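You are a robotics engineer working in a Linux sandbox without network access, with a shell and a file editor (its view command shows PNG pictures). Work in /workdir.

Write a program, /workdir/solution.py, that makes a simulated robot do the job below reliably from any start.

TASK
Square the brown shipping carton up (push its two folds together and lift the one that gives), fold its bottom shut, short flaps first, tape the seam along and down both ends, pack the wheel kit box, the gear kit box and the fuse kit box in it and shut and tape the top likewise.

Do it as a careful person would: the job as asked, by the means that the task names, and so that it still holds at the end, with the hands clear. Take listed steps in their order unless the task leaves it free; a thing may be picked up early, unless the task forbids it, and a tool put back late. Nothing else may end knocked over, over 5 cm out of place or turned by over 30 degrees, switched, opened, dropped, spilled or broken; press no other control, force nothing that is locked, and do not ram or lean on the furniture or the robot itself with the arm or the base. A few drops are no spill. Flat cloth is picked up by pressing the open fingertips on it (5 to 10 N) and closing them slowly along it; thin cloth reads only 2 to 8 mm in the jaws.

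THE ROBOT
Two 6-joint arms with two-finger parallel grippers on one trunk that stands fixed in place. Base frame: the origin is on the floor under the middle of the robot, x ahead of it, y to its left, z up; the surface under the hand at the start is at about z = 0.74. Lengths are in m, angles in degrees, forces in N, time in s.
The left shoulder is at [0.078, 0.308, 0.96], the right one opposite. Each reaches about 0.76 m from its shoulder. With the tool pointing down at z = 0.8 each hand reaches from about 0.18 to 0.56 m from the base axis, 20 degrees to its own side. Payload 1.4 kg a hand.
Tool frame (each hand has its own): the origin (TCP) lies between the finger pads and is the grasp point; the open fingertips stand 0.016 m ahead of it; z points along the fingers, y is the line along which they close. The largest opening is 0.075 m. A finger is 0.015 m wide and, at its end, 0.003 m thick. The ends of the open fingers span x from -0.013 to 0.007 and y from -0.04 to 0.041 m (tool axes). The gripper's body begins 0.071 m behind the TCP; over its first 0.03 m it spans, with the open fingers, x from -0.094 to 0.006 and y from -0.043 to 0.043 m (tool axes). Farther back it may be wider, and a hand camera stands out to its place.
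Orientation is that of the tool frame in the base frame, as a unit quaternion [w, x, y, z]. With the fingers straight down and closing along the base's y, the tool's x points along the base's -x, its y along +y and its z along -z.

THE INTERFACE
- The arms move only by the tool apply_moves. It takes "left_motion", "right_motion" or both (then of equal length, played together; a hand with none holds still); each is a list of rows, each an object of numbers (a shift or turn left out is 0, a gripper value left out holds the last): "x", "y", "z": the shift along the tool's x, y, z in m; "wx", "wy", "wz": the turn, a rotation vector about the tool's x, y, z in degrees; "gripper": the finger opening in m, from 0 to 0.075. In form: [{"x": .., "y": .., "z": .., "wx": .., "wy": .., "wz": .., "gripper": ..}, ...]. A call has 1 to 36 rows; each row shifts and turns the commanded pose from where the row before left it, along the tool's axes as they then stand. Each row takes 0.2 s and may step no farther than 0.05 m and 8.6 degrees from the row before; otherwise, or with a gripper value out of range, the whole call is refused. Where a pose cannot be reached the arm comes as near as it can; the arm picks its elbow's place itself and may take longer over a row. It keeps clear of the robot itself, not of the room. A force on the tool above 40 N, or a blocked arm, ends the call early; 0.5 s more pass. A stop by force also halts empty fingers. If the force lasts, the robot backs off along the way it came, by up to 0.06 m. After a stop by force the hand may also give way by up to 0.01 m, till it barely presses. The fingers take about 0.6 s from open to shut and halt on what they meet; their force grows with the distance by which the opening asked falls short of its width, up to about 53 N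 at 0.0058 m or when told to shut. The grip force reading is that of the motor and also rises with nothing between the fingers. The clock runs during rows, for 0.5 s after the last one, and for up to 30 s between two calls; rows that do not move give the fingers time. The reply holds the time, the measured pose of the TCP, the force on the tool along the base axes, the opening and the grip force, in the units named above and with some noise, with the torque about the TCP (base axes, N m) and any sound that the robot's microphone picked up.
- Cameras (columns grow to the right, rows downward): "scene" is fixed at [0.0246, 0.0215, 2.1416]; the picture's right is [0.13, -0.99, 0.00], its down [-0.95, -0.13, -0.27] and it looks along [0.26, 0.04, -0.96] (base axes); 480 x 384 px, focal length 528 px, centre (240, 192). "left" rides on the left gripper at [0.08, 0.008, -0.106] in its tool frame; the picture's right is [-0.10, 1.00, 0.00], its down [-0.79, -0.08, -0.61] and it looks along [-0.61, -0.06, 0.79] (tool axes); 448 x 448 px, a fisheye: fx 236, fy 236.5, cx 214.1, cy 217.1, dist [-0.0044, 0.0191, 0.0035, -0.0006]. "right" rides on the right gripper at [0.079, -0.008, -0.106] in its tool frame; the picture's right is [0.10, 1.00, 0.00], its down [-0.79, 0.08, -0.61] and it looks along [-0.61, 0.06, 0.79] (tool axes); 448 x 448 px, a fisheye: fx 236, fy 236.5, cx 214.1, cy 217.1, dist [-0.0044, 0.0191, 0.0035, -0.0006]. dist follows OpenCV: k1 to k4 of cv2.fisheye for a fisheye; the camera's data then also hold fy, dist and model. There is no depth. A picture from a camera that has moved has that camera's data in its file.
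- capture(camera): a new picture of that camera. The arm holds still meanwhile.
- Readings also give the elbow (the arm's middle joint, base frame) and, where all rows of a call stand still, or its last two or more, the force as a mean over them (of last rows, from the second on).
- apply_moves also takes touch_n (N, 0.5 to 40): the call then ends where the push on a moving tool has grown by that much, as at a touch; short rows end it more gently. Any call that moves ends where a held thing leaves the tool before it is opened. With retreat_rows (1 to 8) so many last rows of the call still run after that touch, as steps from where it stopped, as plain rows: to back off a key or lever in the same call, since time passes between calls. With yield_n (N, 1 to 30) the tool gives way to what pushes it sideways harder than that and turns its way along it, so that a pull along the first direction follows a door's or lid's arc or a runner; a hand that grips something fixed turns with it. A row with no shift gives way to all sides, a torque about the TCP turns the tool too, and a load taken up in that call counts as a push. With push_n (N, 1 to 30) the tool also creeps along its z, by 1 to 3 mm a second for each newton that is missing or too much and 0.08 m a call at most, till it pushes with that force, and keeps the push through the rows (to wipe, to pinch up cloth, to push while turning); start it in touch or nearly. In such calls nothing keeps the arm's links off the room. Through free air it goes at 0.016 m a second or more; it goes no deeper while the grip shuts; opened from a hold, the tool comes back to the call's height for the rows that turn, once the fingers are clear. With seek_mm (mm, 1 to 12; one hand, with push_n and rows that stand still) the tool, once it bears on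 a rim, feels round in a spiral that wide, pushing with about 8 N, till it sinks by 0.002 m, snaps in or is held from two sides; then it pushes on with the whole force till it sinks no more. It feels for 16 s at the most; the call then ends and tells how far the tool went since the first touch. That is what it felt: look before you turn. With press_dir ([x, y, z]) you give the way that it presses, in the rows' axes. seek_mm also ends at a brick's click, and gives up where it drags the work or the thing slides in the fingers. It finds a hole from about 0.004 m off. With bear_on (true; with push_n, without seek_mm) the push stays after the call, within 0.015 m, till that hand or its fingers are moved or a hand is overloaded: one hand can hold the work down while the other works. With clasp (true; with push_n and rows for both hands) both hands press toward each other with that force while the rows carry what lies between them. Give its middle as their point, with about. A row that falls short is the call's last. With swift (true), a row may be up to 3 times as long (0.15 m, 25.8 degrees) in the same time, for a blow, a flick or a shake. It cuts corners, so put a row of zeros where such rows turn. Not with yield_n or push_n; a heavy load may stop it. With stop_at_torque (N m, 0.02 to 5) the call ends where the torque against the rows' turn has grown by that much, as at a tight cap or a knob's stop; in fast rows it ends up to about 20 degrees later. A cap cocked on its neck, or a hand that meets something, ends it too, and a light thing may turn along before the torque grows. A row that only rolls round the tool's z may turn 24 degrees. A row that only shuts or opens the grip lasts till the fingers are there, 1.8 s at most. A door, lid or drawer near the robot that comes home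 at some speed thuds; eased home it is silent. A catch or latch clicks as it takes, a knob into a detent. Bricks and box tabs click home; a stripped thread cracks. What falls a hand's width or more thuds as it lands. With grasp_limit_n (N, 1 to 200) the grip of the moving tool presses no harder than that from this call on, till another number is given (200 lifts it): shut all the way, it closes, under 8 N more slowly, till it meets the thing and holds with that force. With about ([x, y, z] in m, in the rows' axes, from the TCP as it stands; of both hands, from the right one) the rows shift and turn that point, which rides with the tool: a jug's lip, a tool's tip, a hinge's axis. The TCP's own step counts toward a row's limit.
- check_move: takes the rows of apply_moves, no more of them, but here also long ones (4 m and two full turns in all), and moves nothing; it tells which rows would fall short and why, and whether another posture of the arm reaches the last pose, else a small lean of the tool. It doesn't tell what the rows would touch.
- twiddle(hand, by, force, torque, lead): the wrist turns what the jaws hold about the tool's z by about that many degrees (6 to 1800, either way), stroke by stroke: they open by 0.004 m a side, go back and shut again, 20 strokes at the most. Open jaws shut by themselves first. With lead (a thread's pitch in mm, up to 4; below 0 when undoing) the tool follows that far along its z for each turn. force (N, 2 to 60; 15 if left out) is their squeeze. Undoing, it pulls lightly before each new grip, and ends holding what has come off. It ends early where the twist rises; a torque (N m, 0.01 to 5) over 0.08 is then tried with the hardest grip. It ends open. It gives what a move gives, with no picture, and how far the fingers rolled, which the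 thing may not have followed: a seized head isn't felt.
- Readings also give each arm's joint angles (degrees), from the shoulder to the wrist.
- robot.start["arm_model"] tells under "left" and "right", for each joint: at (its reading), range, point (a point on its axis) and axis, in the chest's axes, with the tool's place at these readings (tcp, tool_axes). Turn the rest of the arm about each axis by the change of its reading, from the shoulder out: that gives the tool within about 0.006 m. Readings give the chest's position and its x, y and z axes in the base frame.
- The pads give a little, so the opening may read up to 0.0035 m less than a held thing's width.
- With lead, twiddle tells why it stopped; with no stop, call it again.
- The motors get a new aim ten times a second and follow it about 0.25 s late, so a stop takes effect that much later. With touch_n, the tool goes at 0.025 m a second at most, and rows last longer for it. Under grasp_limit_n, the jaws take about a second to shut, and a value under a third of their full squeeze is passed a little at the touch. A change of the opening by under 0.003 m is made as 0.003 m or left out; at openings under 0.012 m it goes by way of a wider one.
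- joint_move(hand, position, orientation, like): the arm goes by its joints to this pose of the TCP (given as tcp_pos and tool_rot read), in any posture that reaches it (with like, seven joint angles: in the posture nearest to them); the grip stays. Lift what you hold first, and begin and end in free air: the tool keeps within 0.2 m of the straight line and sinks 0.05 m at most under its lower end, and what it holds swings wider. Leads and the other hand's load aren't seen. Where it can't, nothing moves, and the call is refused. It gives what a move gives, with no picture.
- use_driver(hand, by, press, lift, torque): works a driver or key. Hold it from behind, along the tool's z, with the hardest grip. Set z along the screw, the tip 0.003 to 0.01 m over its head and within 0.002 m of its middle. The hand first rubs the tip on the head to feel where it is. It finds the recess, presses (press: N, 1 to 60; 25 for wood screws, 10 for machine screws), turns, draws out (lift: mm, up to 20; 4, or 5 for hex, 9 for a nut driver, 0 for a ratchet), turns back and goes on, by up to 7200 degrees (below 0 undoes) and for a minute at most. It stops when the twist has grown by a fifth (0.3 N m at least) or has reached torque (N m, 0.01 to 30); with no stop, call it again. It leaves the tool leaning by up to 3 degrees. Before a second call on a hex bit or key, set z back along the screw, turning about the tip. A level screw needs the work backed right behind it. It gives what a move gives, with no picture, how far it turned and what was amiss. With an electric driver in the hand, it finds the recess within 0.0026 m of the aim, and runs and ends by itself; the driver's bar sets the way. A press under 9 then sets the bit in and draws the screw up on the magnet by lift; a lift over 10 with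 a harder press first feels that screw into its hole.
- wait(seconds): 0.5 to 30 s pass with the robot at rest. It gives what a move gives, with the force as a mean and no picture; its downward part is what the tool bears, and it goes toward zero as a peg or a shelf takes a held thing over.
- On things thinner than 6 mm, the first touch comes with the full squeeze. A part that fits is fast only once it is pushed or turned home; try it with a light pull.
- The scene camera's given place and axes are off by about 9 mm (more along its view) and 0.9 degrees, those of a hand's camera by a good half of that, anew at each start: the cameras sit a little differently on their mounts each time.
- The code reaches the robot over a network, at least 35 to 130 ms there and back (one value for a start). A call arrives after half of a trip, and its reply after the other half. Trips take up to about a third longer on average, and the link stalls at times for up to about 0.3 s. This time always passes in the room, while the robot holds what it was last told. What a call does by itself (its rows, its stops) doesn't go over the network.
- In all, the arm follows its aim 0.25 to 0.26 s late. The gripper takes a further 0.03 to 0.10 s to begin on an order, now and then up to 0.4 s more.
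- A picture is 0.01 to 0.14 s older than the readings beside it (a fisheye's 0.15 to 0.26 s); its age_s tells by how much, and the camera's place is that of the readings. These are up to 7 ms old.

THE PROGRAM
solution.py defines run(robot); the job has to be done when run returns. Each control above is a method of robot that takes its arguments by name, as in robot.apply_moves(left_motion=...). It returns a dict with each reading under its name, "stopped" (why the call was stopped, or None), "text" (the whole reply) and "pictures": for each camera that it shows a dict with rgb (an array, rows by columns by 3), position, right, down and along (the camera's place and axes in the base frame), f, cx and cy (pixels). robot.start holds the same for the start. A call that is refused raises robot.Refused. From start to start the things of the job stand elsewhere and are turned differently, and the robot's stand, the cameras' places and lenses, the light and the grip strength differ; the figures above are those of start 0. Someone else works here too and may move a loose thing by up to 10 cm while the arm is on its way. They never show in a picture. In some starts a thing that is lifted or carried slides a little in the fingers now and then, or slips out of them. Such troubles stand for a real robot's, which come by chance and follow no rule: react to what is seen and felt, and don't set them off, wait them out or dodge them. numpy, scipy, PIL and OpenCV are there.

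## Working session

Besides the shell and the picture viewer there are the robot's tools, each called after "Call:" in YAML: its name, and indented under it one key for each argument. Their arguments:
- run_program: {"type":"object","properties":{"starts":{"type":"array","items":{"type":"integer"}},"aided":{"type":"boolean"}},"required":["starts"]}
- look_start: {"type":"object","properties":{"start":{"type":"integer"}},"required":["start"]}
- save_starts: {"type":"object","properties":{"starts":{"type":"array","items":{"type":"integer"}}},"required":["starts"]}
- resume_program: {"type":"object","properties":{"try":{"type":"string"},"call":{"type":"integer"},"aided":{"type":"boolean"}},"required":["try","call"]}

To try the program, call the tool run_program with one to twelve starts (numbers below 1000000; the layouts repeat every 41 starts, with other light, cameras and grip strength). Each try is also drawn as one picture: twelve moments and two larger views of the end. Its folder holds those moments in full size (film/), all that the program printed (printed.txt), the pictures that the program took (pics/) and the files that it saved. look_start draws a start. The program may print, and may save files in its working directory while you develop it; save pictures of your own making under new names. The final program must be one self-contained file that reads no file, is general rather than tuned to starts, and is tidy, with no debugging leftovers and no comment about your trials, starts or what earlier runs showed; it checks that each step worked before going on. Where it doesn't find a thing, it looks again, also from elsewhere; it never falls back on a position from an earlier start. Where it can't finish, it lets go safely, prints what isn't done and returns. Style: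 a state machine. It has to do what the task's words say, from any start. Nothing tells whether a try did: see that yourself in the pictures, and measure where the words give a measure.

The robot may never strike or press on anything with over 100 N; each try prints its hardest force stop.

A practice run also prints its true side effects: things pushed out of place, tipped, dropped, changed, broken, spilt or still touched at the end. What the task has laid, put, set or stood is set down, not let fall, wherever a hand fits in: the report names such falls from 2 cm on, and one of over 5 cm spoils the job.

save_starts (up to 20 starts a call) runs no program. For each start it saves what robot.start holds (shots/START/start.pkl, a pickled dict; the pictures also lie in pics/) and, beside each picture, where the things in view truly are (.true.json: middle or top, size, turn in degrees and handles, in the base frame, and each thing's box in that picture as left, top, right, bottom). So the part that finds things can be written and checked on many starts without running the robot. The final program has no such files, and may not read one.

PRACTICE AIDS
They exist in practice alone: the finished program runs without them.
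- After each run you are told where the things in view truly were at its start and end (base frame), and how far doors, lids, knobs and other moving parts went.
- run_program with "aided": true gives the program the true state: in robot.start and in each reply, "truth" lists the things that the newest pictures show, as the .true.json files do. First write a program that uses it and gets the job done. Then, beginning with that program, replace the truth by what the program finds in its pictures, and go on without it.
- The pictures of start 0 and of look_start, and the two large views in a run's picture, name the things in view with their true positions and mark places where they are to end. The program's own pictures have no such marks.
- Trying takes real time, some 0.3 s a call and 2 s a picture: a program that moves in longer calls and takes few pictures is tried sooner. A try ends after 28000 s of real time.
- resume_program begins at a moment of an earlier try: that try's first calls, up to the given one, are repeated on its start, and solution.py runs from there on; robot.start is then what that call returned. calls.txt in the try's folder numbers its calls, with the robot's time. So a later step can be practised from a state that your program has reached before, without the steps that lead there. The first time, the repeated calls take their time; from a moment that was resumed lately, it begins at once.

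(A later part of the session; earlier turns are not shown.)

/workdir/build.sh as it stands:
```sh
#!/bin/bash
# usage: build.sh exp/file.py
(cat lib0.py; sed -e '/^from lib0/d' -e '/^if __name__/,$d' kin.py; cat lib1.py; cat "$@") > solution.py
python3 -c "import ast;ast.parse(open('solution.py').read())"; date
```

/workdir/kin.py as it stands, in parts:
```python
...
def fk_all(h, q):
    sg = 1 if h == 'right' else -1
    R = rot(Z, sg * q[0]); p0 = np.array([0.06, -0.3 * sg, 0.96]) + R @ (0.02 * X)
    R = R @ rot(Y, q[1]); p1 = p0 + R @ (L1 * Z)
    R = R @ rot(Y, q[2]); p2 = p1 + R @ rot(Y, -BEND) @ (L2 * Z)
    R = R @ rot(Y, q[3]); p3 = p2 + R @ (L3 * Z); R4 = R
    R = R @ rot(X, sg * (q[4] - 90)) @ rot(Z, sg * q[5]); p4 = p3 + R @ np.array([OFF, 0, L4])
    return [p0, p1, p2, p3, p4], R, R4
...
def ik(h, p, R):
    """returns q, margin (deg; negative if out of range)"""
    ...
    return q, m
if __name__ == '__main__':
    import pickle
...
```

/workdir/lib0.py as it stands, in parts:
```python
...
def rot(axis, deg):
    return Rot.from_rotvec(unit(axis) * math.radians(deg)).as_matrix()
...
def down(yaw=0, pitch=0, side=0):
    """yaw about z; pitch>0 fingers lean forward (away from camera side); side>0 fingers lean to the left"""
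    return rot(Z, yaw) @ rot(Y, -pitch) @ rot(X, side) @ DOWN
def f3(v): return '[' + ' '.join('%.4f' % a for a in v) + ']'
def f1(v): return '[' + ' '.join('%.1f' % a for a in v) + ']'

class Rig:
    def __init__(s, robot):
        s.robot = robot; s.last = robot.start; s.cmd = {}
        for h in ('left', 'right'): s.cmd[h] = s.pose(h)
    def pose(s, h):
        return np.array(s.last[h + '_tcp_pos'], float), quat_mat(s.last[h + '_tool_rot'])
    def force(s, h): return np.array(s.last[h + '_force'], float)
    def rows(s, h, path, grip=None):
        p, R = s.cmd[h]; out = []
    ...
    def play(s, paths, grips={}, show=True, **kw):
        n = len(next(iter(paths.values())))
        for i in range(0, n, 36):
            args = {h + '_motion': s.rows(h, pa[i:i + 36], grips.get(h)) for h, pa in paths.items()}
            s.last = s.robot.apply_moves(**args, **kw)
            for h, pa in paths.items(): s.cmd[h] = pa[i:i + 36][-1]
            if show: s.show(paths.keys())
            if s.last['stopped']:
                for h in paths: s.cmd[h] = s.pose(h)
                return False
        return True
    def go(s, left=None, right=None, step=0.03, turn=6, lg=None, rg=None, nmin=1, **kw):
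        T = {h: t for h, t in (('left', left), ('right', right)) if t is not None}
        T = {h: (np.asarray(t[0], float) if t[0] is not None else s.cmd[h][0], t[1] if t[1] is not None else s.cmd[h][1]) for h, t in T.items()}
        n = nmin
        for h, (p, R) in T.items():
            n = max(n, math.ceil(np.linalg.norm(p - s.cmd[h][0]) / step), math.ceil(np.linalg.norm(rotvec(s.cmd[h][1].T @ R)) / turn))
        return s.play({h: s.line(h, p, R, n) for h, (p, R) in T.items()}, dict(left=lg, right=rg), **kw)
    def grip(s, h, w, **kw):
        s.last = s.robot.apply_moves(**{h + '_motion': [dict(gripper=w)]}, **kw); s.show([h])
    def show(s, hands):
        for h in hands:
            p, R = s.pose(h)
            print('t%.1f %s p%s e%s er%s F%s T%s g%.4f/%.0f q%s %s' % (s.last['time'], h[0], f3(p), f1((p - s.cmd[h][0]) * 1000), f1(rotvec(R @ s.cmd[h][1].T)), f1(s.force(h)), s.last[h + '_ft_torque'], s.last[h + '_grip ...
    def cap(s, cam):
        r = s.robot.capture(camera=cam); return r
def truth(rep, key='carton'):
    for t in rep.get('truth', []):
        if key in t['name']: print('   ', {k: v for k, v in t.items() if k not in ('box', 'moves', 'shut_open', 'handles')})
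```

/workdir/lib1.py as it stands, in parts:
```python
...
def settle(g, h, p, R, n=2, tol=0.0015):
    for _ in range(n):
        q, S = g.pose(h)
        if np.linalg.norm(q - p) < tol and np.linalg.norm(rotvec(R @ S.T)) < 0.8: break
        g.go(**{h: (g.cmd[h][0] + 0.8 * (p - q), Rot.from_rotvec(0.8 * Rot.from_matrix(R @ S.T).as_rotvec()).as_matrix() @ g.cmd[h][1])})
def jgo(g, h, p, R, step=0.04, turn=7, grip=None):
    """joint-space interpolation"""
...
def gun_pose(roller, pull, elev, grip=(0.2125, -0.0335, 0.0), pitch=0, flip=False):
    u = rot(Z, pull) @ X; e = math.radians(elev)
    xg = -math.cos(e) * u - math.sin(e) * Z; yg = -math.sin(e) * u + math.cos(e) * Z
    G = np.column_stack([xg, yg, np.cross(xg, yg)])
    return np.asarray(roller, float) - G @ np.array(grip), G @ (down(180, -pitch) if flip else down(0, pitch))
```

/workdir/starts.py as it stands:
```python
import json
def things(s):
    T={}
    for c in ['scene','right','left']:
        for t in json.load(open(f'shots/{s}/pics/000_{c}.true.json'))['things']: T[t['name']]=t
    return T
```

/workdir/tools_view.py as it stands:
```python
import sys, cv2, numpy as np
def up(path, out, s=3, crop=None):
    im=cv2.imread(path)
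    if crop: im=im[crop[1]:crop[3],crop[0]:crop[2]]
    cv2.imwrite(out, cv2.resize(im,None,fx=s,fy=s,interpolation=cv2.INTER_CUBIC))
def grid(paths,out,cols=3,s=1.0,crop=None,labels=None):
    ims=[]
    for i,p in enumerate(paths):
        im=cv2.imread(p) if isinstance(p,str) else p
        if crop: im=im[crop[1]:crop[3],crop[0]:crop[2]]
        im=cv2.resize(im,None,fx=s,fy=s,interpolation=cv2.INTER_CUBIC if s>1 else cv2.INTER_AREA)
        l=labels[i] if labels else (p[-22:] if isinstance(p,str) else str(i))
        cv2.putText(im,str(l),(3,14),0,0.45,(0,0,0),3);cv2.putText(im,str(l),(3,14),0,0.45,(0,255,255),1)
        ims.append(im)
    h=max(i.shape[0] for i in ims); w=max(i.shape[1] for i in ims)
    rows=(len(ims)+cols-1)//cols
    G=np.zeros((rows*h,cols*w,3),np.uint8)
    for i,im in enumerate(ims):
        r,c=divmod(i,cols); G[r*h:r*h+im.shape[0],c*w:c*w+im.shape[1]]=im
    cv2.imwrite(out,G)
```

View /workdir/v/a.png

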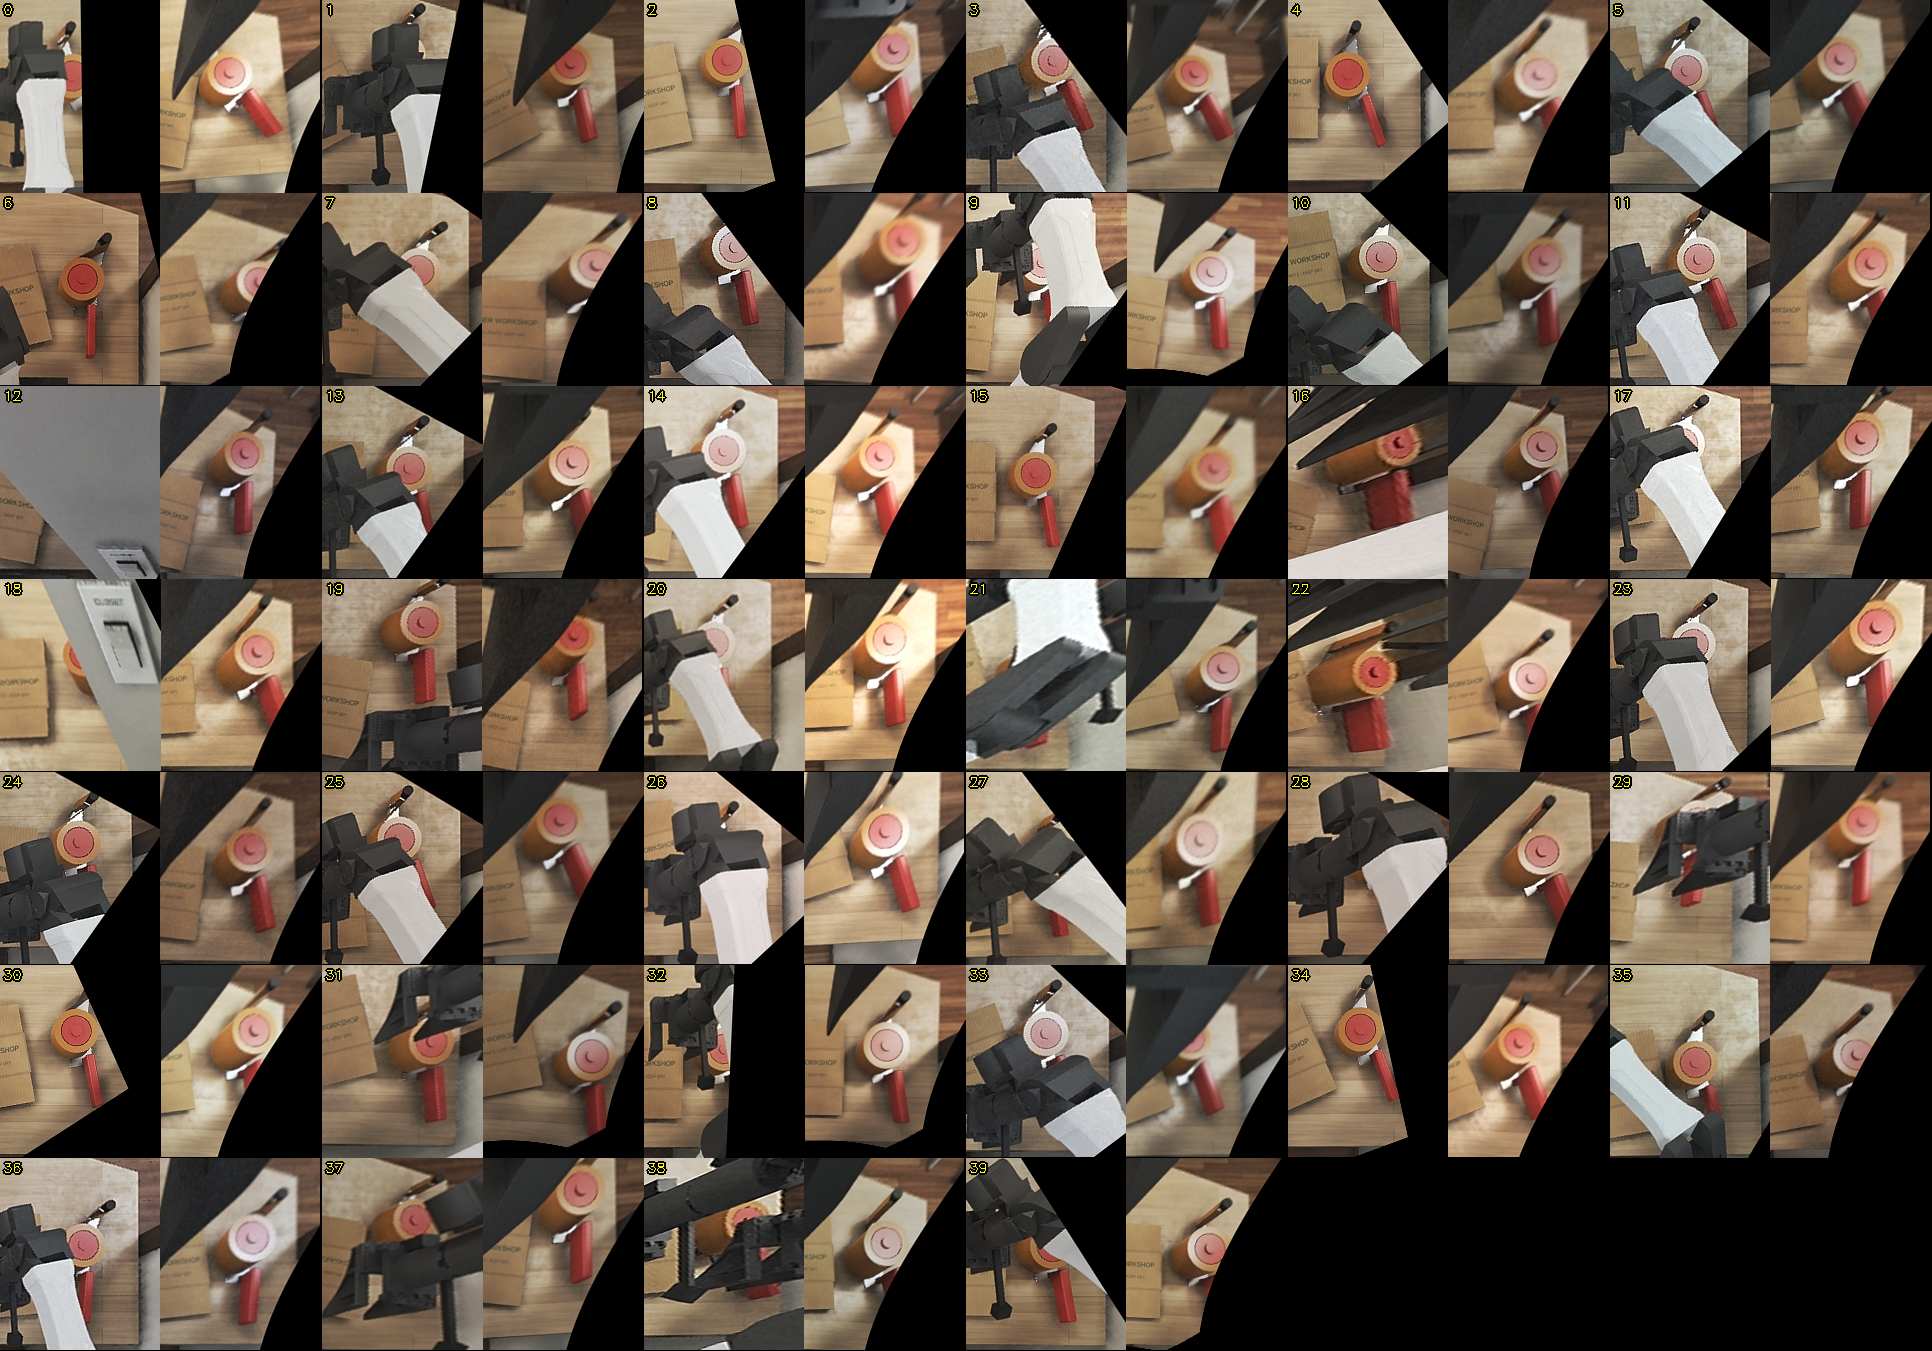

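```bash
cd /workdir
python3 - <<'EOF'
s=open('lib0.py').read()
s=s.replace("""            if show: s.show(paths.keys())
""","""            if show: s.show(paths.keys())
            extra = [l for l in s.last['text'].split('\\n') if not l.startswith(('time', 'left_', 'right_', 'chest', 'left joints', 'right joints'))]
            if extra: print('   >>', extra)
""")
open('lib0.py','w').write(s)
from kin import *
exec(open('lib1.py').read())
hp=np.array([0.493,-0.562,0.769])+rot(Z,19)@[-0.05,-0.017,0]
for a in (0,20,35):
    for side in (-20,0,20):
        print(a,side,f1(ik('right',hp,rot(Z,19)@rot(X,side)@down(180,-a))[0]))
for yaw in (45,60):
  hp=np.array([0.42,-0.58,0.769])
  print(f1(ik('right',hp,rot(Z,yaw)@down(180,-20))[0]),f1(ik('right',hp+[0,0,0.12],rot(Z,yaw)@down(180,-20))[0]))
u=rot(Z,135)@X; C=np.array([0.5,-0.3,0.765])
for r,e in [(C-0.07*u+0.05*Z,40),(C-0.07*u,30),(C+0.05*u,30),(C+0.05*u,60),(C+0.05*u,110)]:
    p,R=gun_pose(r,135,e,(0.19,-0.0335,0),20,True); print(f3(p),f1(ik('right',p,R)[0]))
EOF
```

```text
0 -20 [-37.6 42.8 99.6 20.7 100.9 121.8]
0 0 [-41.4 54.9 72.9 52.3 90.0 119.6]
0 20 [-44.6 86.1 13.8 98.2 81.2 115.0]
20 -20 [-44.8 42.1 109.8 1.7 80.5 114.9]
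20 0 [-47.6 50.7 87.8 33.3 71.7 114.7]
20 20 [-49.8 67.7 56.0 67.6 64.2 112.1]
35 -20 [-49.8 46.2 112.4 -9.9 64.3 112.1]
35 0 [-51.7 51.9 94.5 20.6 57.2 113.2]
35 20 [-53.2 64.1 70.2 52.5 50.8 111.7]
[-50.3 55.6 77.9 48.5 70.1 84.4] [-50.3 45.4 67.7 68.8 70.1 84.4]
[-49.6 63.0 63.1 60.8 71.2 69.2] [-49.6 55.0 50.4 81.5 71.2 69.2]
[0.4618 -0.2618 0.9628] [-2.0 -4.6 153.4 -43.9 59.4 -59.4]
[0.4450 -0.2450 0.8890] [3.9 23.2 164.0 -86.6 66.7 -65.8]
[0.3601 -0.1601 0.8890] [35.6 23.7 176.2 -100.0 97.9 -60.1]
[0.4180 -0.2180 0.9463] [4.3 -13.2 156.5 -33.5 61.1 -41.4]
[0.5329 -0.3329 0.9321] [-21.6 29.8 99.2 11.3 24.7 -26.5]
```

```bash
cd /workdir; cat >> lib1.py <<'EOF'
def gun_path(g, h, keys, pull, gp, step=0.01, turn=4, **kw):
    """keys: list of (roller, elev); first is the present one"""
    path = []
    for (r0, e0), (r1, e1) in zip(keys, keys[1:]):
        n = max(1, math.ceil(np.linalg.norm(r1 - r0) / step), math.ceil(abs(e1 - e0) / turn))
        path += [gun_pose(r0 + (r1 - r0) * k / n, pull, e0 + (e1 - e0) * k / n, *gp) for k in range(1, n + 1)]
    m = min(ik(h, *p)[1] for p in path)
    if m < 0: print('!! margin', m)
    return g.play({h: path}, **kw)
EOF
python3 - <<'EOF'
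from kin import *
exec(open('lib1.py').read())
for pull in (135,150,165):
  u=rot(Z,pull)@X; C=np.array([0.55,-0.25,0.765])
  print(pull,[round(ik('right',*gun_pose(r,pull,e,(0.19,-0.0335,0),20,True))[1]) for r,e in [(C-0.06*u+0.05*Z,35),(C-0.06*u,35),(C+0.04*u,35),(C+0.04*u,60),(C+0.04*u,90),(C+0.04*u,120)]])
print(ik('left',[0.52,0.0,0.85],down(-90,45)))
EOF
cat > exp/e4.py <<'EOF'
def run(robot):
    g = Rig(robot)
    c = np.array([0.493, -0.562, 0.769]); Rg = rot(Z, 19)
    hp = c + Rg @ np.array([-0.05, -0.017, 0]); R = Rg @ down(180, -20)
    g.go(left=([0.45, 0.1, 0.95], down(-80, 40)))
    jgo(g, 'right', hp + [0, 0, 0.10], R, grip=0.06)
    settle(g, 'right', hp + [0, 0, 0.10], R)
    g.cap('right')
    g.go(right=(hp + [0, 0, -0.003], R), step=0.02)
    settle(g, 'right', hp + [0, 0, -0.003], R)
    g.grip('right', 0.0)
    g.go(right=(hp + [0, 0, 0.13], R), step=0.02)
    truth(g.cap('right'), 'tape')
    pull = 150; u = rot(Z, pull) @ X; C = np.array([0.55, -0.25, 0.765]); gp = ((0.19, -0.0335, 0), 20, True)
    jgo(g, 'right', *gun_pose(C - 0.06 * u + 0.10 * Z, pull, 35, *gp))
    truth(g.cap('right'), 'tape')
    g.go(left=([0.54, 0.0, 0.85], down(-80, 45)))
    gun_path(g, 'right', [(C - 0.06 * u + 0.10 * Z, 35), (C - 0.06 * u + 0.04 * Z, 35)], pull, gp)
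    truth(g.cap('left'), 'tape')
    gun_path(g, 'right', [(C - 0.06 * u + 0.04 * Z, 35), (C - 0.06 * u - 0.02 * Z, 35)], pull, gp)
    truth(g.cap('left'), 'tape')
    gun_path(g, 'right', [(C - 0.06 * u - 0.02 * Z, 35), (C + 0.04 * u - 0.02 * Z, 35)], pull, gp)
    truth(g.cap('left'), '')
    gun_path(g, 'right', [(C + 0.04 * u - 0.02 * Z, 35), (C + 0.04 * u - 0.01 * Z, 70)], pull, gp)
    truth(g.cap('left'), 'tape')
    gun_path(g, 'right', [(C + 0.04 * u - 0.01 * Z, 70), (C + 0.04 * u - 0.00 * Z, 110)], pull, gp)
    truth(g.cap('left'), 'tape')
    gun_path(g, 'right', [(C + 0.04 * u - 0.00 * Z, 110), (C + 0.04 * u + 0.05 * Z, 100)], pull, gp)
    truth(g.cap('left'), 'tape')
    g.cap('scene')
EOF
./build.sh exp/e4.py
```

```text
135 [28, 19, 13, 31, 40, 23]
150 [28, 23, 6, 32, 26, -14]
165 [23, 23, 9, 22, 18, -95]
(array([ 24.8705934 ,  53.20370921,  62.24739646,  41.73872184,
        50.09402058, -56.75219061]), np.float64(34.24739645557297))
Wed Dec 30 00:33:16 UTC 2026
```

Call:
run_program:
  starts: [4]
  aided: true

```text
start 4: the program ran to its end; ended at 41 s after 28 calls; force stops 0; side effects: order gun is still touched; picture: runs/008_start4/film.png
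truly, at the start (base frame, m): brown shipping carton middle [0.508, -0.215, 0.742], turned -91.0 degrees; wheel kit box middle [0.475, 0.135, 0.765], turned -90.0 degrees; brown shipping carton inside top [0.463, -0.215, 0.818], turned -91.0 degrees; gear kit box middle [0.567, 0.135, 0.768], turned -90.0 degrees; fuse kit box middle [0.387, 0.135, 0.762], turned -90.0 degrees; oak board middle [0.4, 0.39, 0.865], turned -90.0 degrees; battery lead middle [0.494, 0.573, 0.854], turned -90.0 degrees; battery lead middle [0.53, 0.573, 0.854], turned -90.0 degrees; sanding block middle [0.56, 0.35, 0.865], turned -90.0 degrees; brown shipping carton left bottom flap middle [0.423, -0.179, 0.748], turned to 0.0 degrees (shut 90.0, open 0.0); brown shipping carton front bottom flap middle [0.419, -0.214, 0.742], turned to 0.0 degrees (shut 90.0, open 0.0); brown shipping carton left wall middle [0.508, -0.18, 0.748], turned to 2.0 degrees (shut 90.0, open 0.0); brown shipping carton back bottom flap middle [0.417, -0.364, 0.751], turned to 0.0 degrees (shut 90.0, open 0.0); heat gun switch middle [0.71, 0.53, 0.9], turned to -7.0 degrees (shut -7.0, open 7.0); wax tin middle [0.7, 0.34, 0.862], turned -90.0 degrees; brown shipping carton back wall middle [0.506, -0.365, 0.751], turned to 178.0 degrees (shut 90.0, open 0.0)
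truly, at the end (base frame, m): brown shipping carton middle [0.508, -0.215, 0.742], turned -91.0 degrees; wheel kit box middle [0.475, 0.135, 0.765], turned -90.0 degrees; brown shipping carton inside top [0.463, -0.215, 0.818], turned -91.0 degrees; gear kit box middle [0.567, 0.135, 0.768], turned -90.0 degrees; fuse kit box middle [0.387, 0.135, 0.762], turned -90.0 degrees; red tape gun middle [0.565, -0.274, 0.912], turned 145.0 degrees; order board middle [0.475, 0.135, 0.744], turned -90.0 degrees; carton leaflet middle [0.744, -0.015, 0.873], turned -86.0 degrees; brown shipping carton left wall middle [0.508, -0.18, 0.748], turned to 2.0 degrees (shut 90.0, open 0.0); brown shipping carton left top flap middle [0.593, -0.181, 0.748], turned to 0.0 degrees (shut 90.0, open 0.0); brown shipping carton front top flap middle [0.597, -0.216, 0.742], turned to 0.0 degrees (shut 90.0, open 0.0); brown shipping carton back top flap middle [0.595, -0.366, 0.751], turned to 0.5 degrees (shut 90.0, open 0.0); brown shipping carton left bottom flap middle [0.423, -0.179, 0.748], turned to 0.4 degrees (shut 90.0, open 0.0); brown shipping carton back wall middle [0.506, -0.365, 0.751], turned to 178.0 degrees (shut 90.0, open 0.0); brown shipping carton front bottom flap middle [0.419, -0.214, 0.742], turned to 0.0 degrees (shut 90.0, open 0.0); brown shipping carton back bottom flap middle [0.417, -0.364, 0.751], turned to 0.0 degrees (shut 90.0, open 0.0)
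truly, parts that move: brown shipping carton left bottom flap turns from 90 (shut) to 0 (open) degrees: 0 at the start, 0 to 0.4 on the way, 0.4 at the end; brown shipping carton front bottom flap turns from 90 (shut) to 0 (open) degrees: 0 at the start, 0 to 0 on the way, 0 at the end; brown shipping carton left wall turns from 90 (shut) to 0 (open) degrees: 2 at the start, 2 to 2 on the way, 2 at the end; brown shipping carton back bottom flap turns from 90 (shut) to 0 (open) degrees: 0 at the start, 0 to 0 on the way, 0 at the end; heat gun switch turns from -7 (shut) to 7 (open) degrees: -7 at the start, -7 to -7 on the way, -7 at the end; brown shipping carton back wall turns from 90 (shut) to 0 (open) degrees: 178 at the start, 178 to 178 on the way, 178 at the end; brown shipping carton left top flap turns from 90 (shut) to 0 (open) degrees: 0 at the start, 0 to 0 on the way, 0 at the end; brown shipping carton back top flap turns from 90 (shut) to 0 (open) degrees: 0 at the start, 0 to 0.5 on the way, 0.5 at the end
25.0, 'tilt': 93, 'foot_top_z': [0.747, 1.015]}
    {'name': 'brown shipping carton left bottom flap', 'centre': [0.423, -0.179, 0.748], 'axis': [-0.01, -1.0, 0.04], 'pivot': [0.461, -0.179, 0.748], 'now': 0.4}
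    {'name': 'brown shipping carton front bottom flap', 'centre': [0.419, -0.214, 0.742], 'axis': [0.01, 1.0, 0.0], 'pivot': [0.457, -0.215, 0.742], 'now': 0.0}
    {'name': 'order board', 'centre': [0.475, 0.135, 0.744], 'size': [0.15, 0.28, 0.008], 'yaw': -90.0, 'tilt': 0, 'foot_top_z': [0.74, 0.748]}
    {'name': 'brown shipping carton left wall', 'centre': [0.508, -0.18, 0.748], 'axis': [-1.0, 0.01, 0.0], 'pivot': [0.507, -0.255, 0.749], 'now': 2.0}
    {'name': 'carton leaflet', 'centre': [0.744, -0.015, 0.873], 'size': [0.42, 0.193, 0.265], 'yaw': -86.0, 'tilt': 0, 'foot_top_z': [0.74, 1.005]}
    {'name': 'brown shipping carton left top flap', 'centre': [0.593, -0.181, 0.748], 'axis': [0.01, 1.0, -0.04], 'pivot': [0.555, -0.18, 0.748], 'now': 0.0}
    {'name': 'brown shipping carton back bottom flap', 'centre': [0.417, -0.364, 0.751], 'axis': [-0.01, -1.0, 0.0], 'pivot': [0.455, -0.364, 0.751], 'now': 0.0}
    {'name': 'brown shipping carton front top flap', 'centre': [0.597, -0.216, 0.742], 'axis': [-0.01, -1.0, 0.0], 'pivot': [0.558, -0.216, 0.742], 'now': 0.0}
    {'name': 'brown shipping carton back wall', 'centre': [0.506, -0.365, 0.751], 'axis': [-1.0, 0.01, 0.0], 'pivot': [0.505, -0.475, 0.749], 'now': 178.0}
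    {'name': 'brown shipping carton back top flap', 'centre': [0.595, -0.366, 0.751], 'axis': [0.01, 1.0, 0.0], 'pivot': [0.557, -0.365, 0.751], 'now': 0.5}
t36.6 r p[0.4887 -0.2148 0.9480] e[2.4 -1.6 3.0] er[-1.7 -2.7 -1.0] F[-4.5 1.1 -1.6] T[-0.09, -0.13, -0.02] g0.0218/57 q[-3, 7, 132, -20, 40, -48] 
    {'name': 'red tape gun', 'centre': [0.515, -0.232, 0.914], 'size': [0.307, 0.125, 0.058], 'yaw': -21.0, 'tilt': 94, 'foot_top_z': [0.747, 1.082]}
t39.2 r p[0.6005 -0.2773 0.9370] e[1.6 0.9 4.9] er[-0.9 -0.8 -0.7] F[-7.1 4.3 -0.3] T[0.02, 0.14, -0.05] g0.0218/57 q[-13, 50, 61, 40, 22, -40] 
    {'name': 'red tape gun', 'centre': [0.593, -0.277, 0.883], 'size': [0.307, 0.125, 0.058], 'yaw': 140.0, 'tilt': 93, 'foot_top_z': [0.716, 1.049]}
t41.2 r p[0.5680 -0.2665 0.9662] e[-4.5 -3.5 -30.1] er[0.0 5.6 -1.0] F[9.6 -5.3 -4.0] T[0.13, 0.13, 0.02] g0.0218/56 q[-12, 38, 74, 38, 26, -41] 
    {'name': 'red tape gun', 'centre': [0.565, -0.274, 0.913], 'size': [0.307, 0.125, 0.058], 'yaw': 145.0, 'tilt': 91, 'foot_top_z': [0.748, 1.077]}
```

```bash
cd /workdir; grep -v "carton\|kit\|board\|block\|lead" runs/008_start4/printed.txt | cut -c1-175 | tail -22; python3 -c "
from tools_view import *
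import glob
f=sorted(glob.glob('runs/008_start4/pics/*left.png'))[1:]
grid(f,'v/a.png',3,2.0,(70,0,390,270))
"
```

```text
t12.4 r p[0.4525 -0.5947 0.7774] e[1.2 -0.3 11.4] er[0.1 -0.3 -0.2] F[-0.1 -0.5 2.3] T[0.07, 0.03, -0.01] g0.0601/0 q[-48, 50, 87, 34, 72, 115] 
t13.2 r p[0.4546 -0.5964 0.7712] e[4.3 -2.3 14.3] er[-0.5 -1.0 -0.2] F[0.2 -1.1 2.6] T[0.1, 0.02, 0.03] g0.0601/0 q[-48, 51, 88, 32, 72, 115] 
t13.9 r p[0.4530 -0.5957 0.7653] e[5.4 -3.3 12.6] er[-0.5 -1.3 -0.2] F[-1.0 1.7 3.0] T[0.05, -0.06, -0.07] g0.0601/0 q[-48, 51, 88, 32, 72, 115] 
t15.1 r p[0.4514 -0.5927 0.7648] e[3.8 -0.3 12.1] er[0.2 -1.2 0.1] F[0.3 -0.1 4.1] T[0.1, 0.32, 0.01] g0.0218/57 q[-48, 51, 88, 33, 71, 115] 
t17.2 r p[0.4374 -0.5912 0.8608] e[-13.9 3.2 -38.2] er[1.3 5.4 -0.3] F[0.0 0.7 -7.4] T[-0.16, 0.19, -0.04] g0.0218/57 q[-48, 42, 79, 56, 75, 115] 
    {'name': 'red tape gun', 'centre': [0.481, -0.567, 0.859], 'size': [0.307, 0.125, 0.058], 'yaw': 17.0, 'tilt': 6, 'foot_top_z': [0.814, 0.904]}
t25.2 r p[0.4722 -0.2264 0.9444] e[-16.6 -4.4 -49.7] er[2.0 12.7 -2.5] F[6.4 -1.9 -5.0] T[0.15, 0.45, -0.09] g0.0218/57 q[0, 0, 141, -24, 51, -58] 
t26.0 r p[0.4694 -0.2166 0.9493] e[-14.4 -4.8 -52.1] er[2.2 13.6 -2.7] F[6.2 -0.5 -3.8] T[0.15, 0.43, -0.11] g0.0218/57 q[1, 0, 143, -26, 50, -63] 
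    {'name': 'red tape gun', 'centre': [0.504, -0.246, 0.93], 'size': [0.307, 0.125, 0.058], 'yaw': -32.0, 'tilt': 89, 'foot_top_z': [0.775, 1.086]}
t27.9 l p[0.5354 0.0086 0.8494] e[-4.6 8.6 -0.6] er[1.6 0.2 0.1] F[-9.4 4.6 -1.0] T[0.14, 0.04, 0.01] g0.0750/0 q[24, 51, 66, 34, 56, -46] 
t29.6 r p[0.4724 -0.2148 0.9124] e[-11.4 -3.0 -29.0] er[1.1 8.8 -1.5] F[0.2 -0.7 1.2] T[0.11, 0.39, -0.09] g0.0218/57 q[1, 10, 148, -45, 50, -64] 
    {'name': 'red tape gun', 'centre': [0.509, -0.244, 0.898], 'size': [0.307, 0.125, 0.058], 'yaw': -30.0, 'tilt': 90, 'foot_top_z': [0.748, 1.048]}
t31.6 r p[0.4875 -0.2150 0.8872] e[3.7 -3.2 5.8] er[-0.7 -0.8 -0.6] F[0.9 0.1 3.6] T[-0.14, 0.0, -0.1] g0.0218/57 q[1, 25, 150, -70, 50, -68] 
    {'name': 'red tape gun', 'centre': [0.528, -0.244, 0.884], 'size': [0.307, 0.125, 0.058], 'yaw': -26.0, 'tilt': 93, 'foot_top_z': [0.747, 1.021]}
t34.2 r p[0.4018 -0.1614 0.8826] e[4.6 0.4 1.2] er[-2.4 -1.9 1.5] F[4.8 -0.3 2.5] T[-0.42, 0.15, 0.12] g0.0218/57 q[15, 21, 168, -86, 62, -66] 
    {'name': 'red tape gun', 'centre': [0.443, -0.188, 0.881], 'size': [0.307, 0.125, 0.058], 'yaw': -25.0, 'tilt': 93, 'foot_top_z': [0.747, 1.015]}
t36.6 r p[0.4887 -0.2148 0.9480] e[2.4 -1.6 3.0] er[-1.7 -2.7 -1.0] F[-4.5 1.1 -1.6] T[-0.09, -0.13, -0.02] g0.0218/57 q[-3, 7, 132, -20, 40, -48] 
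    {'name': 'red tape gun', 'centre': [0.515, -0.232, 0.914], 'size': [0.307, 0.125, 0.058], 'yaw': -21.0, 'tilt': 94, 'foot_top_z': [0.747, 1.082]}
t39.2 r p[0.6005 -0.2773 0.9370] e[1.6 0.9 4.9] er[-0.9 -0.8 -0.7] F[-7.1 4.3 -0.3] T[0.02, 0.14, -0.05] g0.0218/57 q[-13, 50, 61, 40, 22, -40] 
    {'name': 'red tape gun', 'centre': [0.593, -0.277, 0.883], 'size': [0.307, 0.125, 0.058], 'yaw': 140.0, 'tilt': 93, 'foot_top_z': [0.716, 1.049]}
t41.2 r p[0.5680 -0.2665 0.9662] e[-4.5 -3.5 -30.1] er[0.0 5.6 -1.0] F[9.6 -5.3 -4.0] T[0.13, 0.13, 0.02] g0.0218/56 q[-12, 38, 74, 38, 26, -41] 
    {'name': 'red tape gun', 'centre': [0.565, -0.274, 0.913], 'size': [0.307, 0.125, 0.058], 'yaw': 145.0, 'tilt': 91, 'foot_top_z': [0.748, 1.077]}
```

View /workdir/v/a.png

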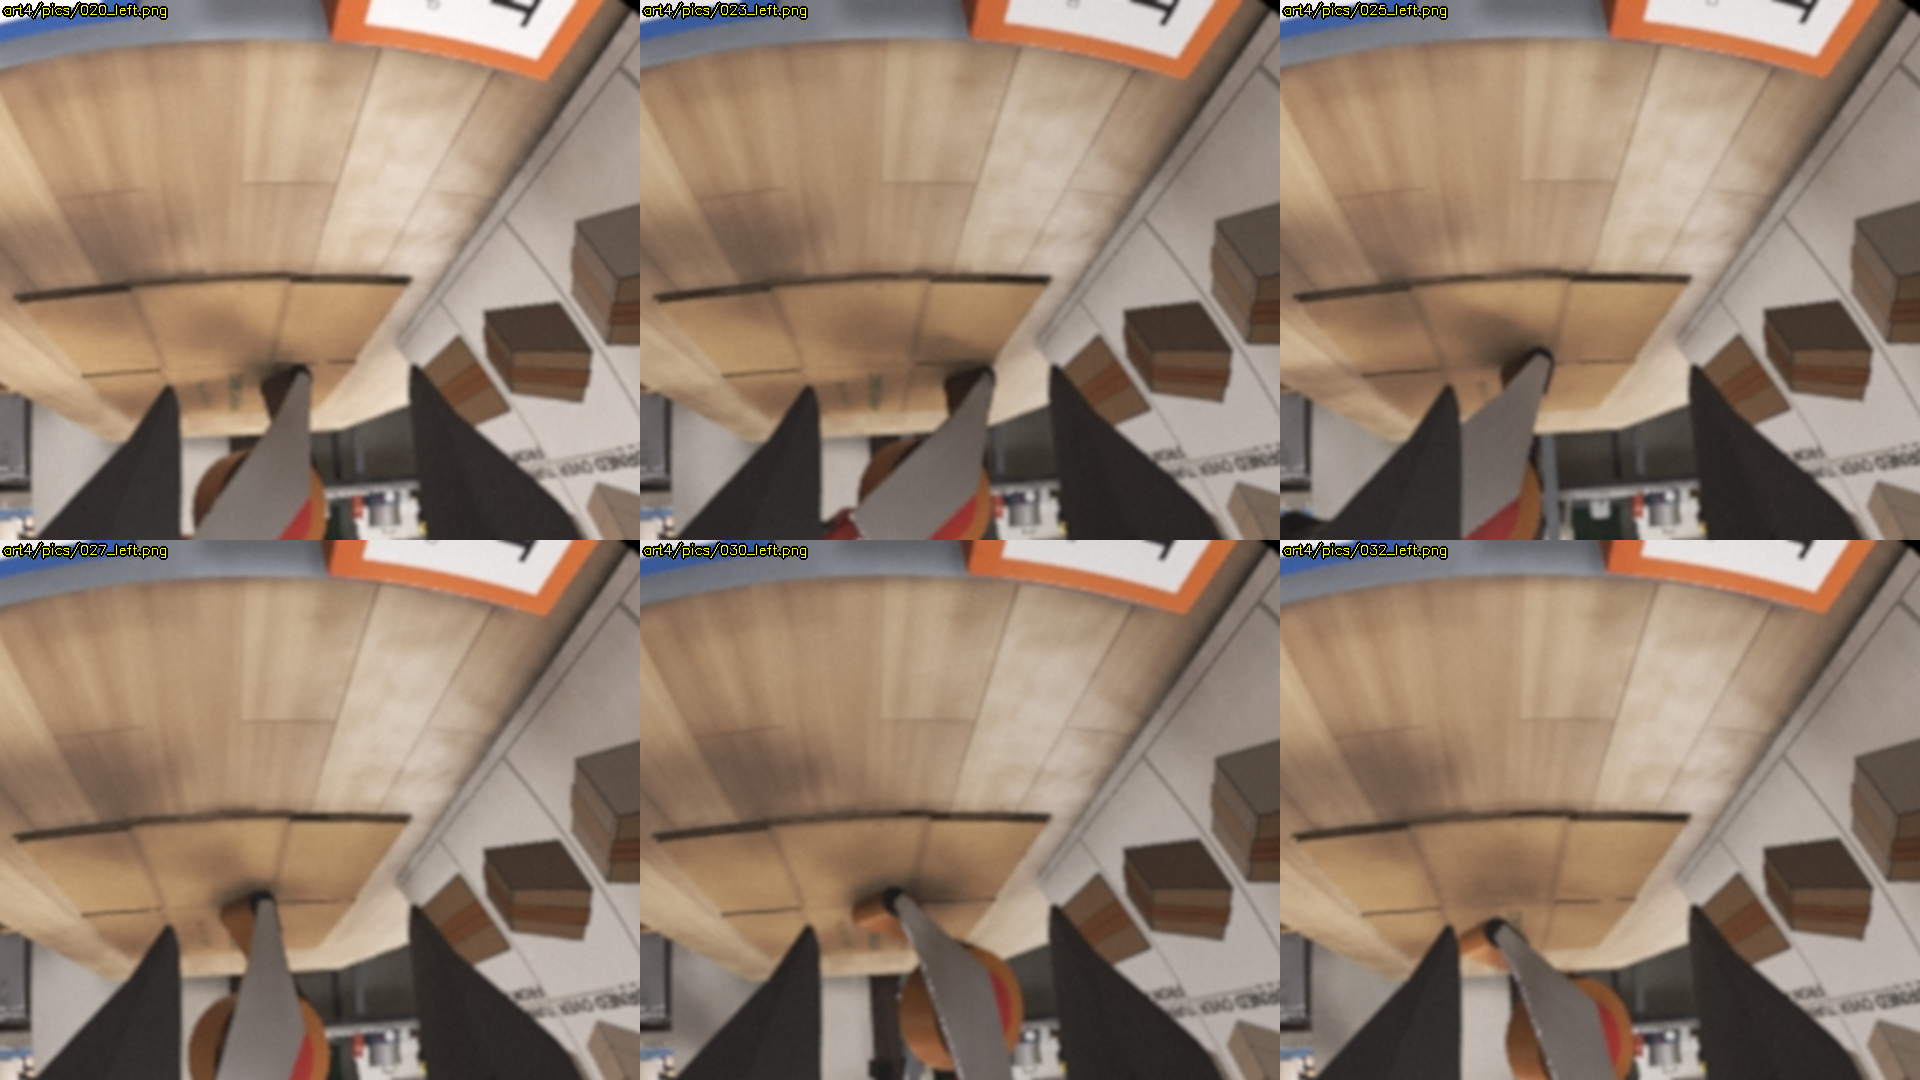

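```bash
cd /workdir; python3 - <<'EOF'
s=open('lib0.py').read()
s=s.replace("class Rig:","""import json
_LOG = []
def log(*a):
    if not _LOG: _LOG.append(open('log.txt', 'w'))
    print(*a, file=_LOG[0], flush=True)
class Rig:""")
s=s.replace("            print('t%.1f","            open('data.jsonl', 'a').write(json.dumps(dict(h=h, t=s.last['time'], cp=s.cmd[h][0].tolist(), cR=s.cmd[h][1].tolist(), q=s.last[h + '_joint angles'], F=s.last[h + '_force'], T=s.last[h + '_ft_torque'])) + '\\n')\n            log('t%.1f")
s=s.replace("print('   >>'","log('   >>'")
s=s[:s.index("def truth(")]+'''def truth(rep, key='carton'):
    out = []
    for t in rep.get('truth', []):
        if key in t['name']:
            n = t['name'].replace('brown shipping carton', 'C').replace(' flap', '')
            out.append('%s=%.0f' % (n, t['now']) if 'now' in t else '%s %s y%s t%s' % (n, t.get('centre', t.get('top')), t.get('yaw'), t.get('tilt')))
    log('     ', '; '.join(sorted(out)))
'''
open('lib0.py','w').write(s)
s=open('kin.py').read()
s=s.replace("if __name__ ==",'''def jac(h, q):
    sg = 1 if h == 'right' else -1
    P, R, R4 = fk_all(h, q); ay = rot(Z, sg * q[0]) @ Y
    A = [sg * Z, ay, ay, ay, sg * R4[:, 0], sg * R[:, 2]]
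    O = [np.array([0.06, -0.3 * sg, 0.96]), P[0], P[1], P[2], P[3], P[3]]
    return np.array([np.r_[np.cross(a, P[4] - o), a] for a, o in zip(A, O)]).T
if __name__ ==''')
open('kin.py','w').write(s)
s=open('lib1.py').read().replace("print(","log(")
open('lib1.py','w').write(s)
EOF
cat runs/008_start4/calls.txt | tr '\n' ';'
cat > exp/e5.py <<'EOF'
def run(robot):
    g = Rig(robot)
    log(g.last['text'])
    pull = 150; u = rot(Z, pull) @ X; C = np.array([0.55, -0.25, 0.765]); gp = ((0.19, -0.0335, 0), 20, True)
    g.cmd['right'] = gun_pose(C - 0.06 * u + 0.04 * Z, pull, 35, *gp)
    gun_path(g, 'right', [(C - 0.06 * u + 0.04 * Z, 35), (C - 0.06 * u - 0.04 * Z, 35)], pull, gp)
    for e in (25, 15):
        p, R = g.cmd['right']
        g.go(right=(p, rot(np.cross(u, Z), -10) @ R))
        truth(g.cap('left'), 'tape')
    p, R = g.cmd['right']
    g.go(right=(p + 0.07 * u, R), step=0.01)
    truth(g.cap('left'), 'tape')
    g.cap('scene')
    p, R = g.cmd['right']
    g.go(right=(p + 0.12 * Z, R), step=0.01)
    truth(g.cap('left'), 'tape')
    g.cap('scene')
EOF
./build.sh exp/e5.py
```

```text
1 3.6 s apply_moves;2 9.2 s apply_moves;3 9.9 s apply_moves;4 10.7 s apply_moves;5 10.7 s capture;6 12.4 s apply_moves;7 13.2 s apply_moves;8 13.9 s apply_moves;9 15.1 s apply_moves;10 17.2 s apply_moves;11 17.3 s capture;12 25.2 s apply_moves;13 26.0 s apply_moves;14 26.0 s capture;15 27.9 s apply_moves;16 29.6 s apply_moves;17 29.7 s capture;18 31.6 s apply_moves;19 31.7 s capture;20 34.2 s apply_moves;21 34.3 s capture;22 36.6 s apply_moves;23 36.7 s capture;24 39.2 s apply_moves;25 39.3 s capture;26 41.2 s apply_moves;27 41.3 s capture;28 41.3 s capture;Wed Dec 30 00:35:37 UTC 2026
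```

```bash
cd /workdir; sed -i 's/rot(np.cross(u, Z), -10)/rot(np.cross(u, Z), 10)/; /last\[.text.\]/d' exp/e5.py; ./build.sh exp/e5.py
```

```text
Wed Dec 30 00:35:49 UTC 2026
```

Call:
resume_program:
  try: "008_start4"
  call: 16
  aided: true

```text
start 4: the program ran to its end; ended at 39 s after 11 calls; force stops 0; side effects: order gun is still touched; picture: runs/009_start4/film.png
truly, at the start (base frame, m): brown shipping carton middle [0.508, -0.215, 0.742], turned -91.0 degrees; wheel kit box middle [0.475, 0.135, 0.765], turned -90.0 degrees; brown shipping carton inside top [0.463, -0.215, 0.818], turned -91.0 degrees; gear kit box middle [0.567, 0.135, 0.768], turned -90.0 degrees; fuse kit box middle [0.387, 0.135, 0.762], turned -90.0 degrees; oak board middle [0.4, 0.39, 0.865], turned -90.0 degrees; battery lead middle [0.494, 0.573, 0.854], turned -90.0 degrees; battery lead middle [0.53, 0.573, 0.854], turned -90.0 degrees; sanding block middle [0.56, 0.35, 0.865], turned -90.0 degrees; brown shipping carton left bottom flap middle [0.423, -0.179, 0.748], turned to 0.0 degrees (shut 90.0, open 0.0); brown shipping carton front bottom flap middle [0.419, -0.214, 0.742], turned to 0.0 degrees (shut 90.0, open 0.0); brown shipping carton left wall middle [0.508, -0.18, 0.748], turned to 2.0 degrees (shut 90.0, open 0.0); brown shipping carton back bottom flap middle [0.417, -0.364, 0.751], turned to 0.0 degrees (shut 90.0, open 0.0); heat gun switch middle [0.71, 0.53, 0.9], turned to -7.0 degrees (shut -7.0, open 7.0); wax tin middle [0.7, 0.34, 0.862], turned -90.0 degrees; brown shipping carton back wall middle [0.506, -0.365, 0.751], turned to 178.0 degrees (shut 90.0, open 0.0)
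truly, at the end (base frame, m): brown shipping carton middle [0.508, -0.215, 0.742], turned -91.0 degrees; wheel kit box middle [0.475, 0.135, 0.765], turned -90.0 degrees; brown shipping carton inside top [0.463, -0.215, 0.818], turned -91.0 degrees; gear kit box middle [0.567, 0.135, 0.768], turned -90.0 degrees; fuse kit box middle [0.387, 0.135, 0.762], turned -90.0 degrees; red tape gun middle [0.435, -0.205, 0.912], turned -31.0 degrees; order board middle [0.475, 0.135, 0.744], turned -90.0 degrees; carton leaflet middle [0.744, -0.015, 0.873], turned -86.0 degrees; brown shipping carton left bottom flap middle [0.423, -0.179, 0.748], turned to 0.4 degrees (shut 90.0, open 0.0); brown shipping carton front bottom flap middle [0.419, -0.214, 0.742], turned to 0.0 degrees (shut 90.0, open 0.0); brown shipping carton left wall middle [0.508, -0.18, 0.748], turned to 2.0 degrees (shut 90.0, open 0.0); brown shipping carton left top flap middle [0.593, -0.181, 0.748], turned to 0.4 degrees (shut 90.0, open 0.0); brown shipping carton front top flap middle [0.597, -0.216, 0.742], turned to 0.0 degrees (shut 90.0, open 0.0); brown shipping carton back bottom flap middle [0.417, -0.364, 0.751], turned to 0.0 degrees (shut 90.0, open 0.0); brown shipping carton back wall middle [0.506, -0.365, 0.751], turned to 178.0 degrees (shut 90.0, open 0.0); brown shipping carton back top flap middle [0.595, -0.366, 0.751], turned to 0.5 degrees (shut 90.0, open 0.0)
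truly, parts that move: brown shipping carton left bottom flap turns from 90 (shut) to 0 (open) degrees: 0 at the start, 0 to 0.4 on the way, 0.4 at the end; brown shipping carton front bottom flap turns from 90 (shut) to 0 (open) degrees: 0 at the start, 0 to 0 on the way, 0 at the end; brown shipping carton left wall turns from 90 (shut) to 0 (open) degrees: 2 at the start, 2 to 2 on the way, 2 at the end; brown shipping carton back bottom flap turns from 90 (shut) to 0 (open) degrees: 0 at the start, 0 to 0 on the way, 0 at the end; heat gun switch turns from -7 (shut) to 7 (open) degrees: -7 at the start, -7 to -7 on the way, -7 at the end; brown shipping carton back wall turns from 90 (shut) to 0 (open) degrees: 178 at the start, 178 to 178 on the way, 178 at the end; brown shipping carton left top flap turns from 90 (shut) to 0 (open) degrees: 0 at the start, 0 to 0.4 on the way, 0.4 at the end; brown shipping carton back top flap turns from 90 (shut) to 0 (open) degrees: 0 at the start, 0 to 0.6 on the way, 0.5 at the end
```

```bash
cd /workdir; cat > last.sh <<'EOF'
#!/bin/bash
ls -d /workdir/runs/* | sort -V | tail -1
EOF
chmod +x last.sh; D=$(./last.sh); ls $D; cat $D/log.txt | cut -c1-170; python3 -c "
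from tools_view import *
import glob
f=sorted(glob.glob('$D/pics/*left.png'))[-4:]
grid(f,'v/a.png',4,2.0,(110,100,330,270))
"
```

```text
calls.txt
data.jsonl
film
film.png
log.txt
pics
printed.txt
solution.py
t32.0 r p[0.4896 -0.2148 0.8777] e[5.8 -3.0 16.3] er[-1.5 -4.0 -0.3] F[-0.2 -0.1 4.2] T[-0.21, -0.17, -0.14] g0.0218/57 q[1, 31, 150, -78, 49, -69] 
t32.9 r p[0.4973 -0.2176 0.8861] e[13.5 -5.8 24.7] er[-4.1 -10.1 -0.9] F[-0.4 0.3 -2.8] T[-0.43, -0.67, -0.12] g0.0218/57 q[0, 28, 148, -73, 48, -66] 
      red tape gun [0.538, -0.245, 0.884] y-25.0 t95
t33.9 r p[0.5073 -0.2191 0.8998] e[23.5 -7.3 38.4] er[-5.3 -14.3 -0.9] F[0.4 1.5 0.0] T[-0.54, -0.76, -0.1] g0.0218/57 q[-1, 24, 144, -64, 46, -61] 
      red tape gun [0.547, -0.245, 0.892] y-23.0 t96
t36.1 r p[0.4492 -0.1807 0.9014] e[26.0 -3.9 40.0] er[-3.5 -13.9 0.0] F[2.2 -0.3 0.6] T[-0.46, -0.68, -0.09] g0.0218/57 q[7, 18, 157, -74, 52, -57] 
      red tape gun [0.489, -0.206, 0.893] y-21.0 t98
t39.2 r p[0.4064 -0.1811 0.9418] e[-16.8 -4.3 -39.6] er[-0.7 7.1 -1.1] F[-0.3 -0.7 -8.3] T[0.05, -0.03, -0.01] g0.0218/57 q[7, -12, 151, -21, 52, -50] 
      red tape gun [0.435, -0.205, 0.912] y-31.0 t90
```

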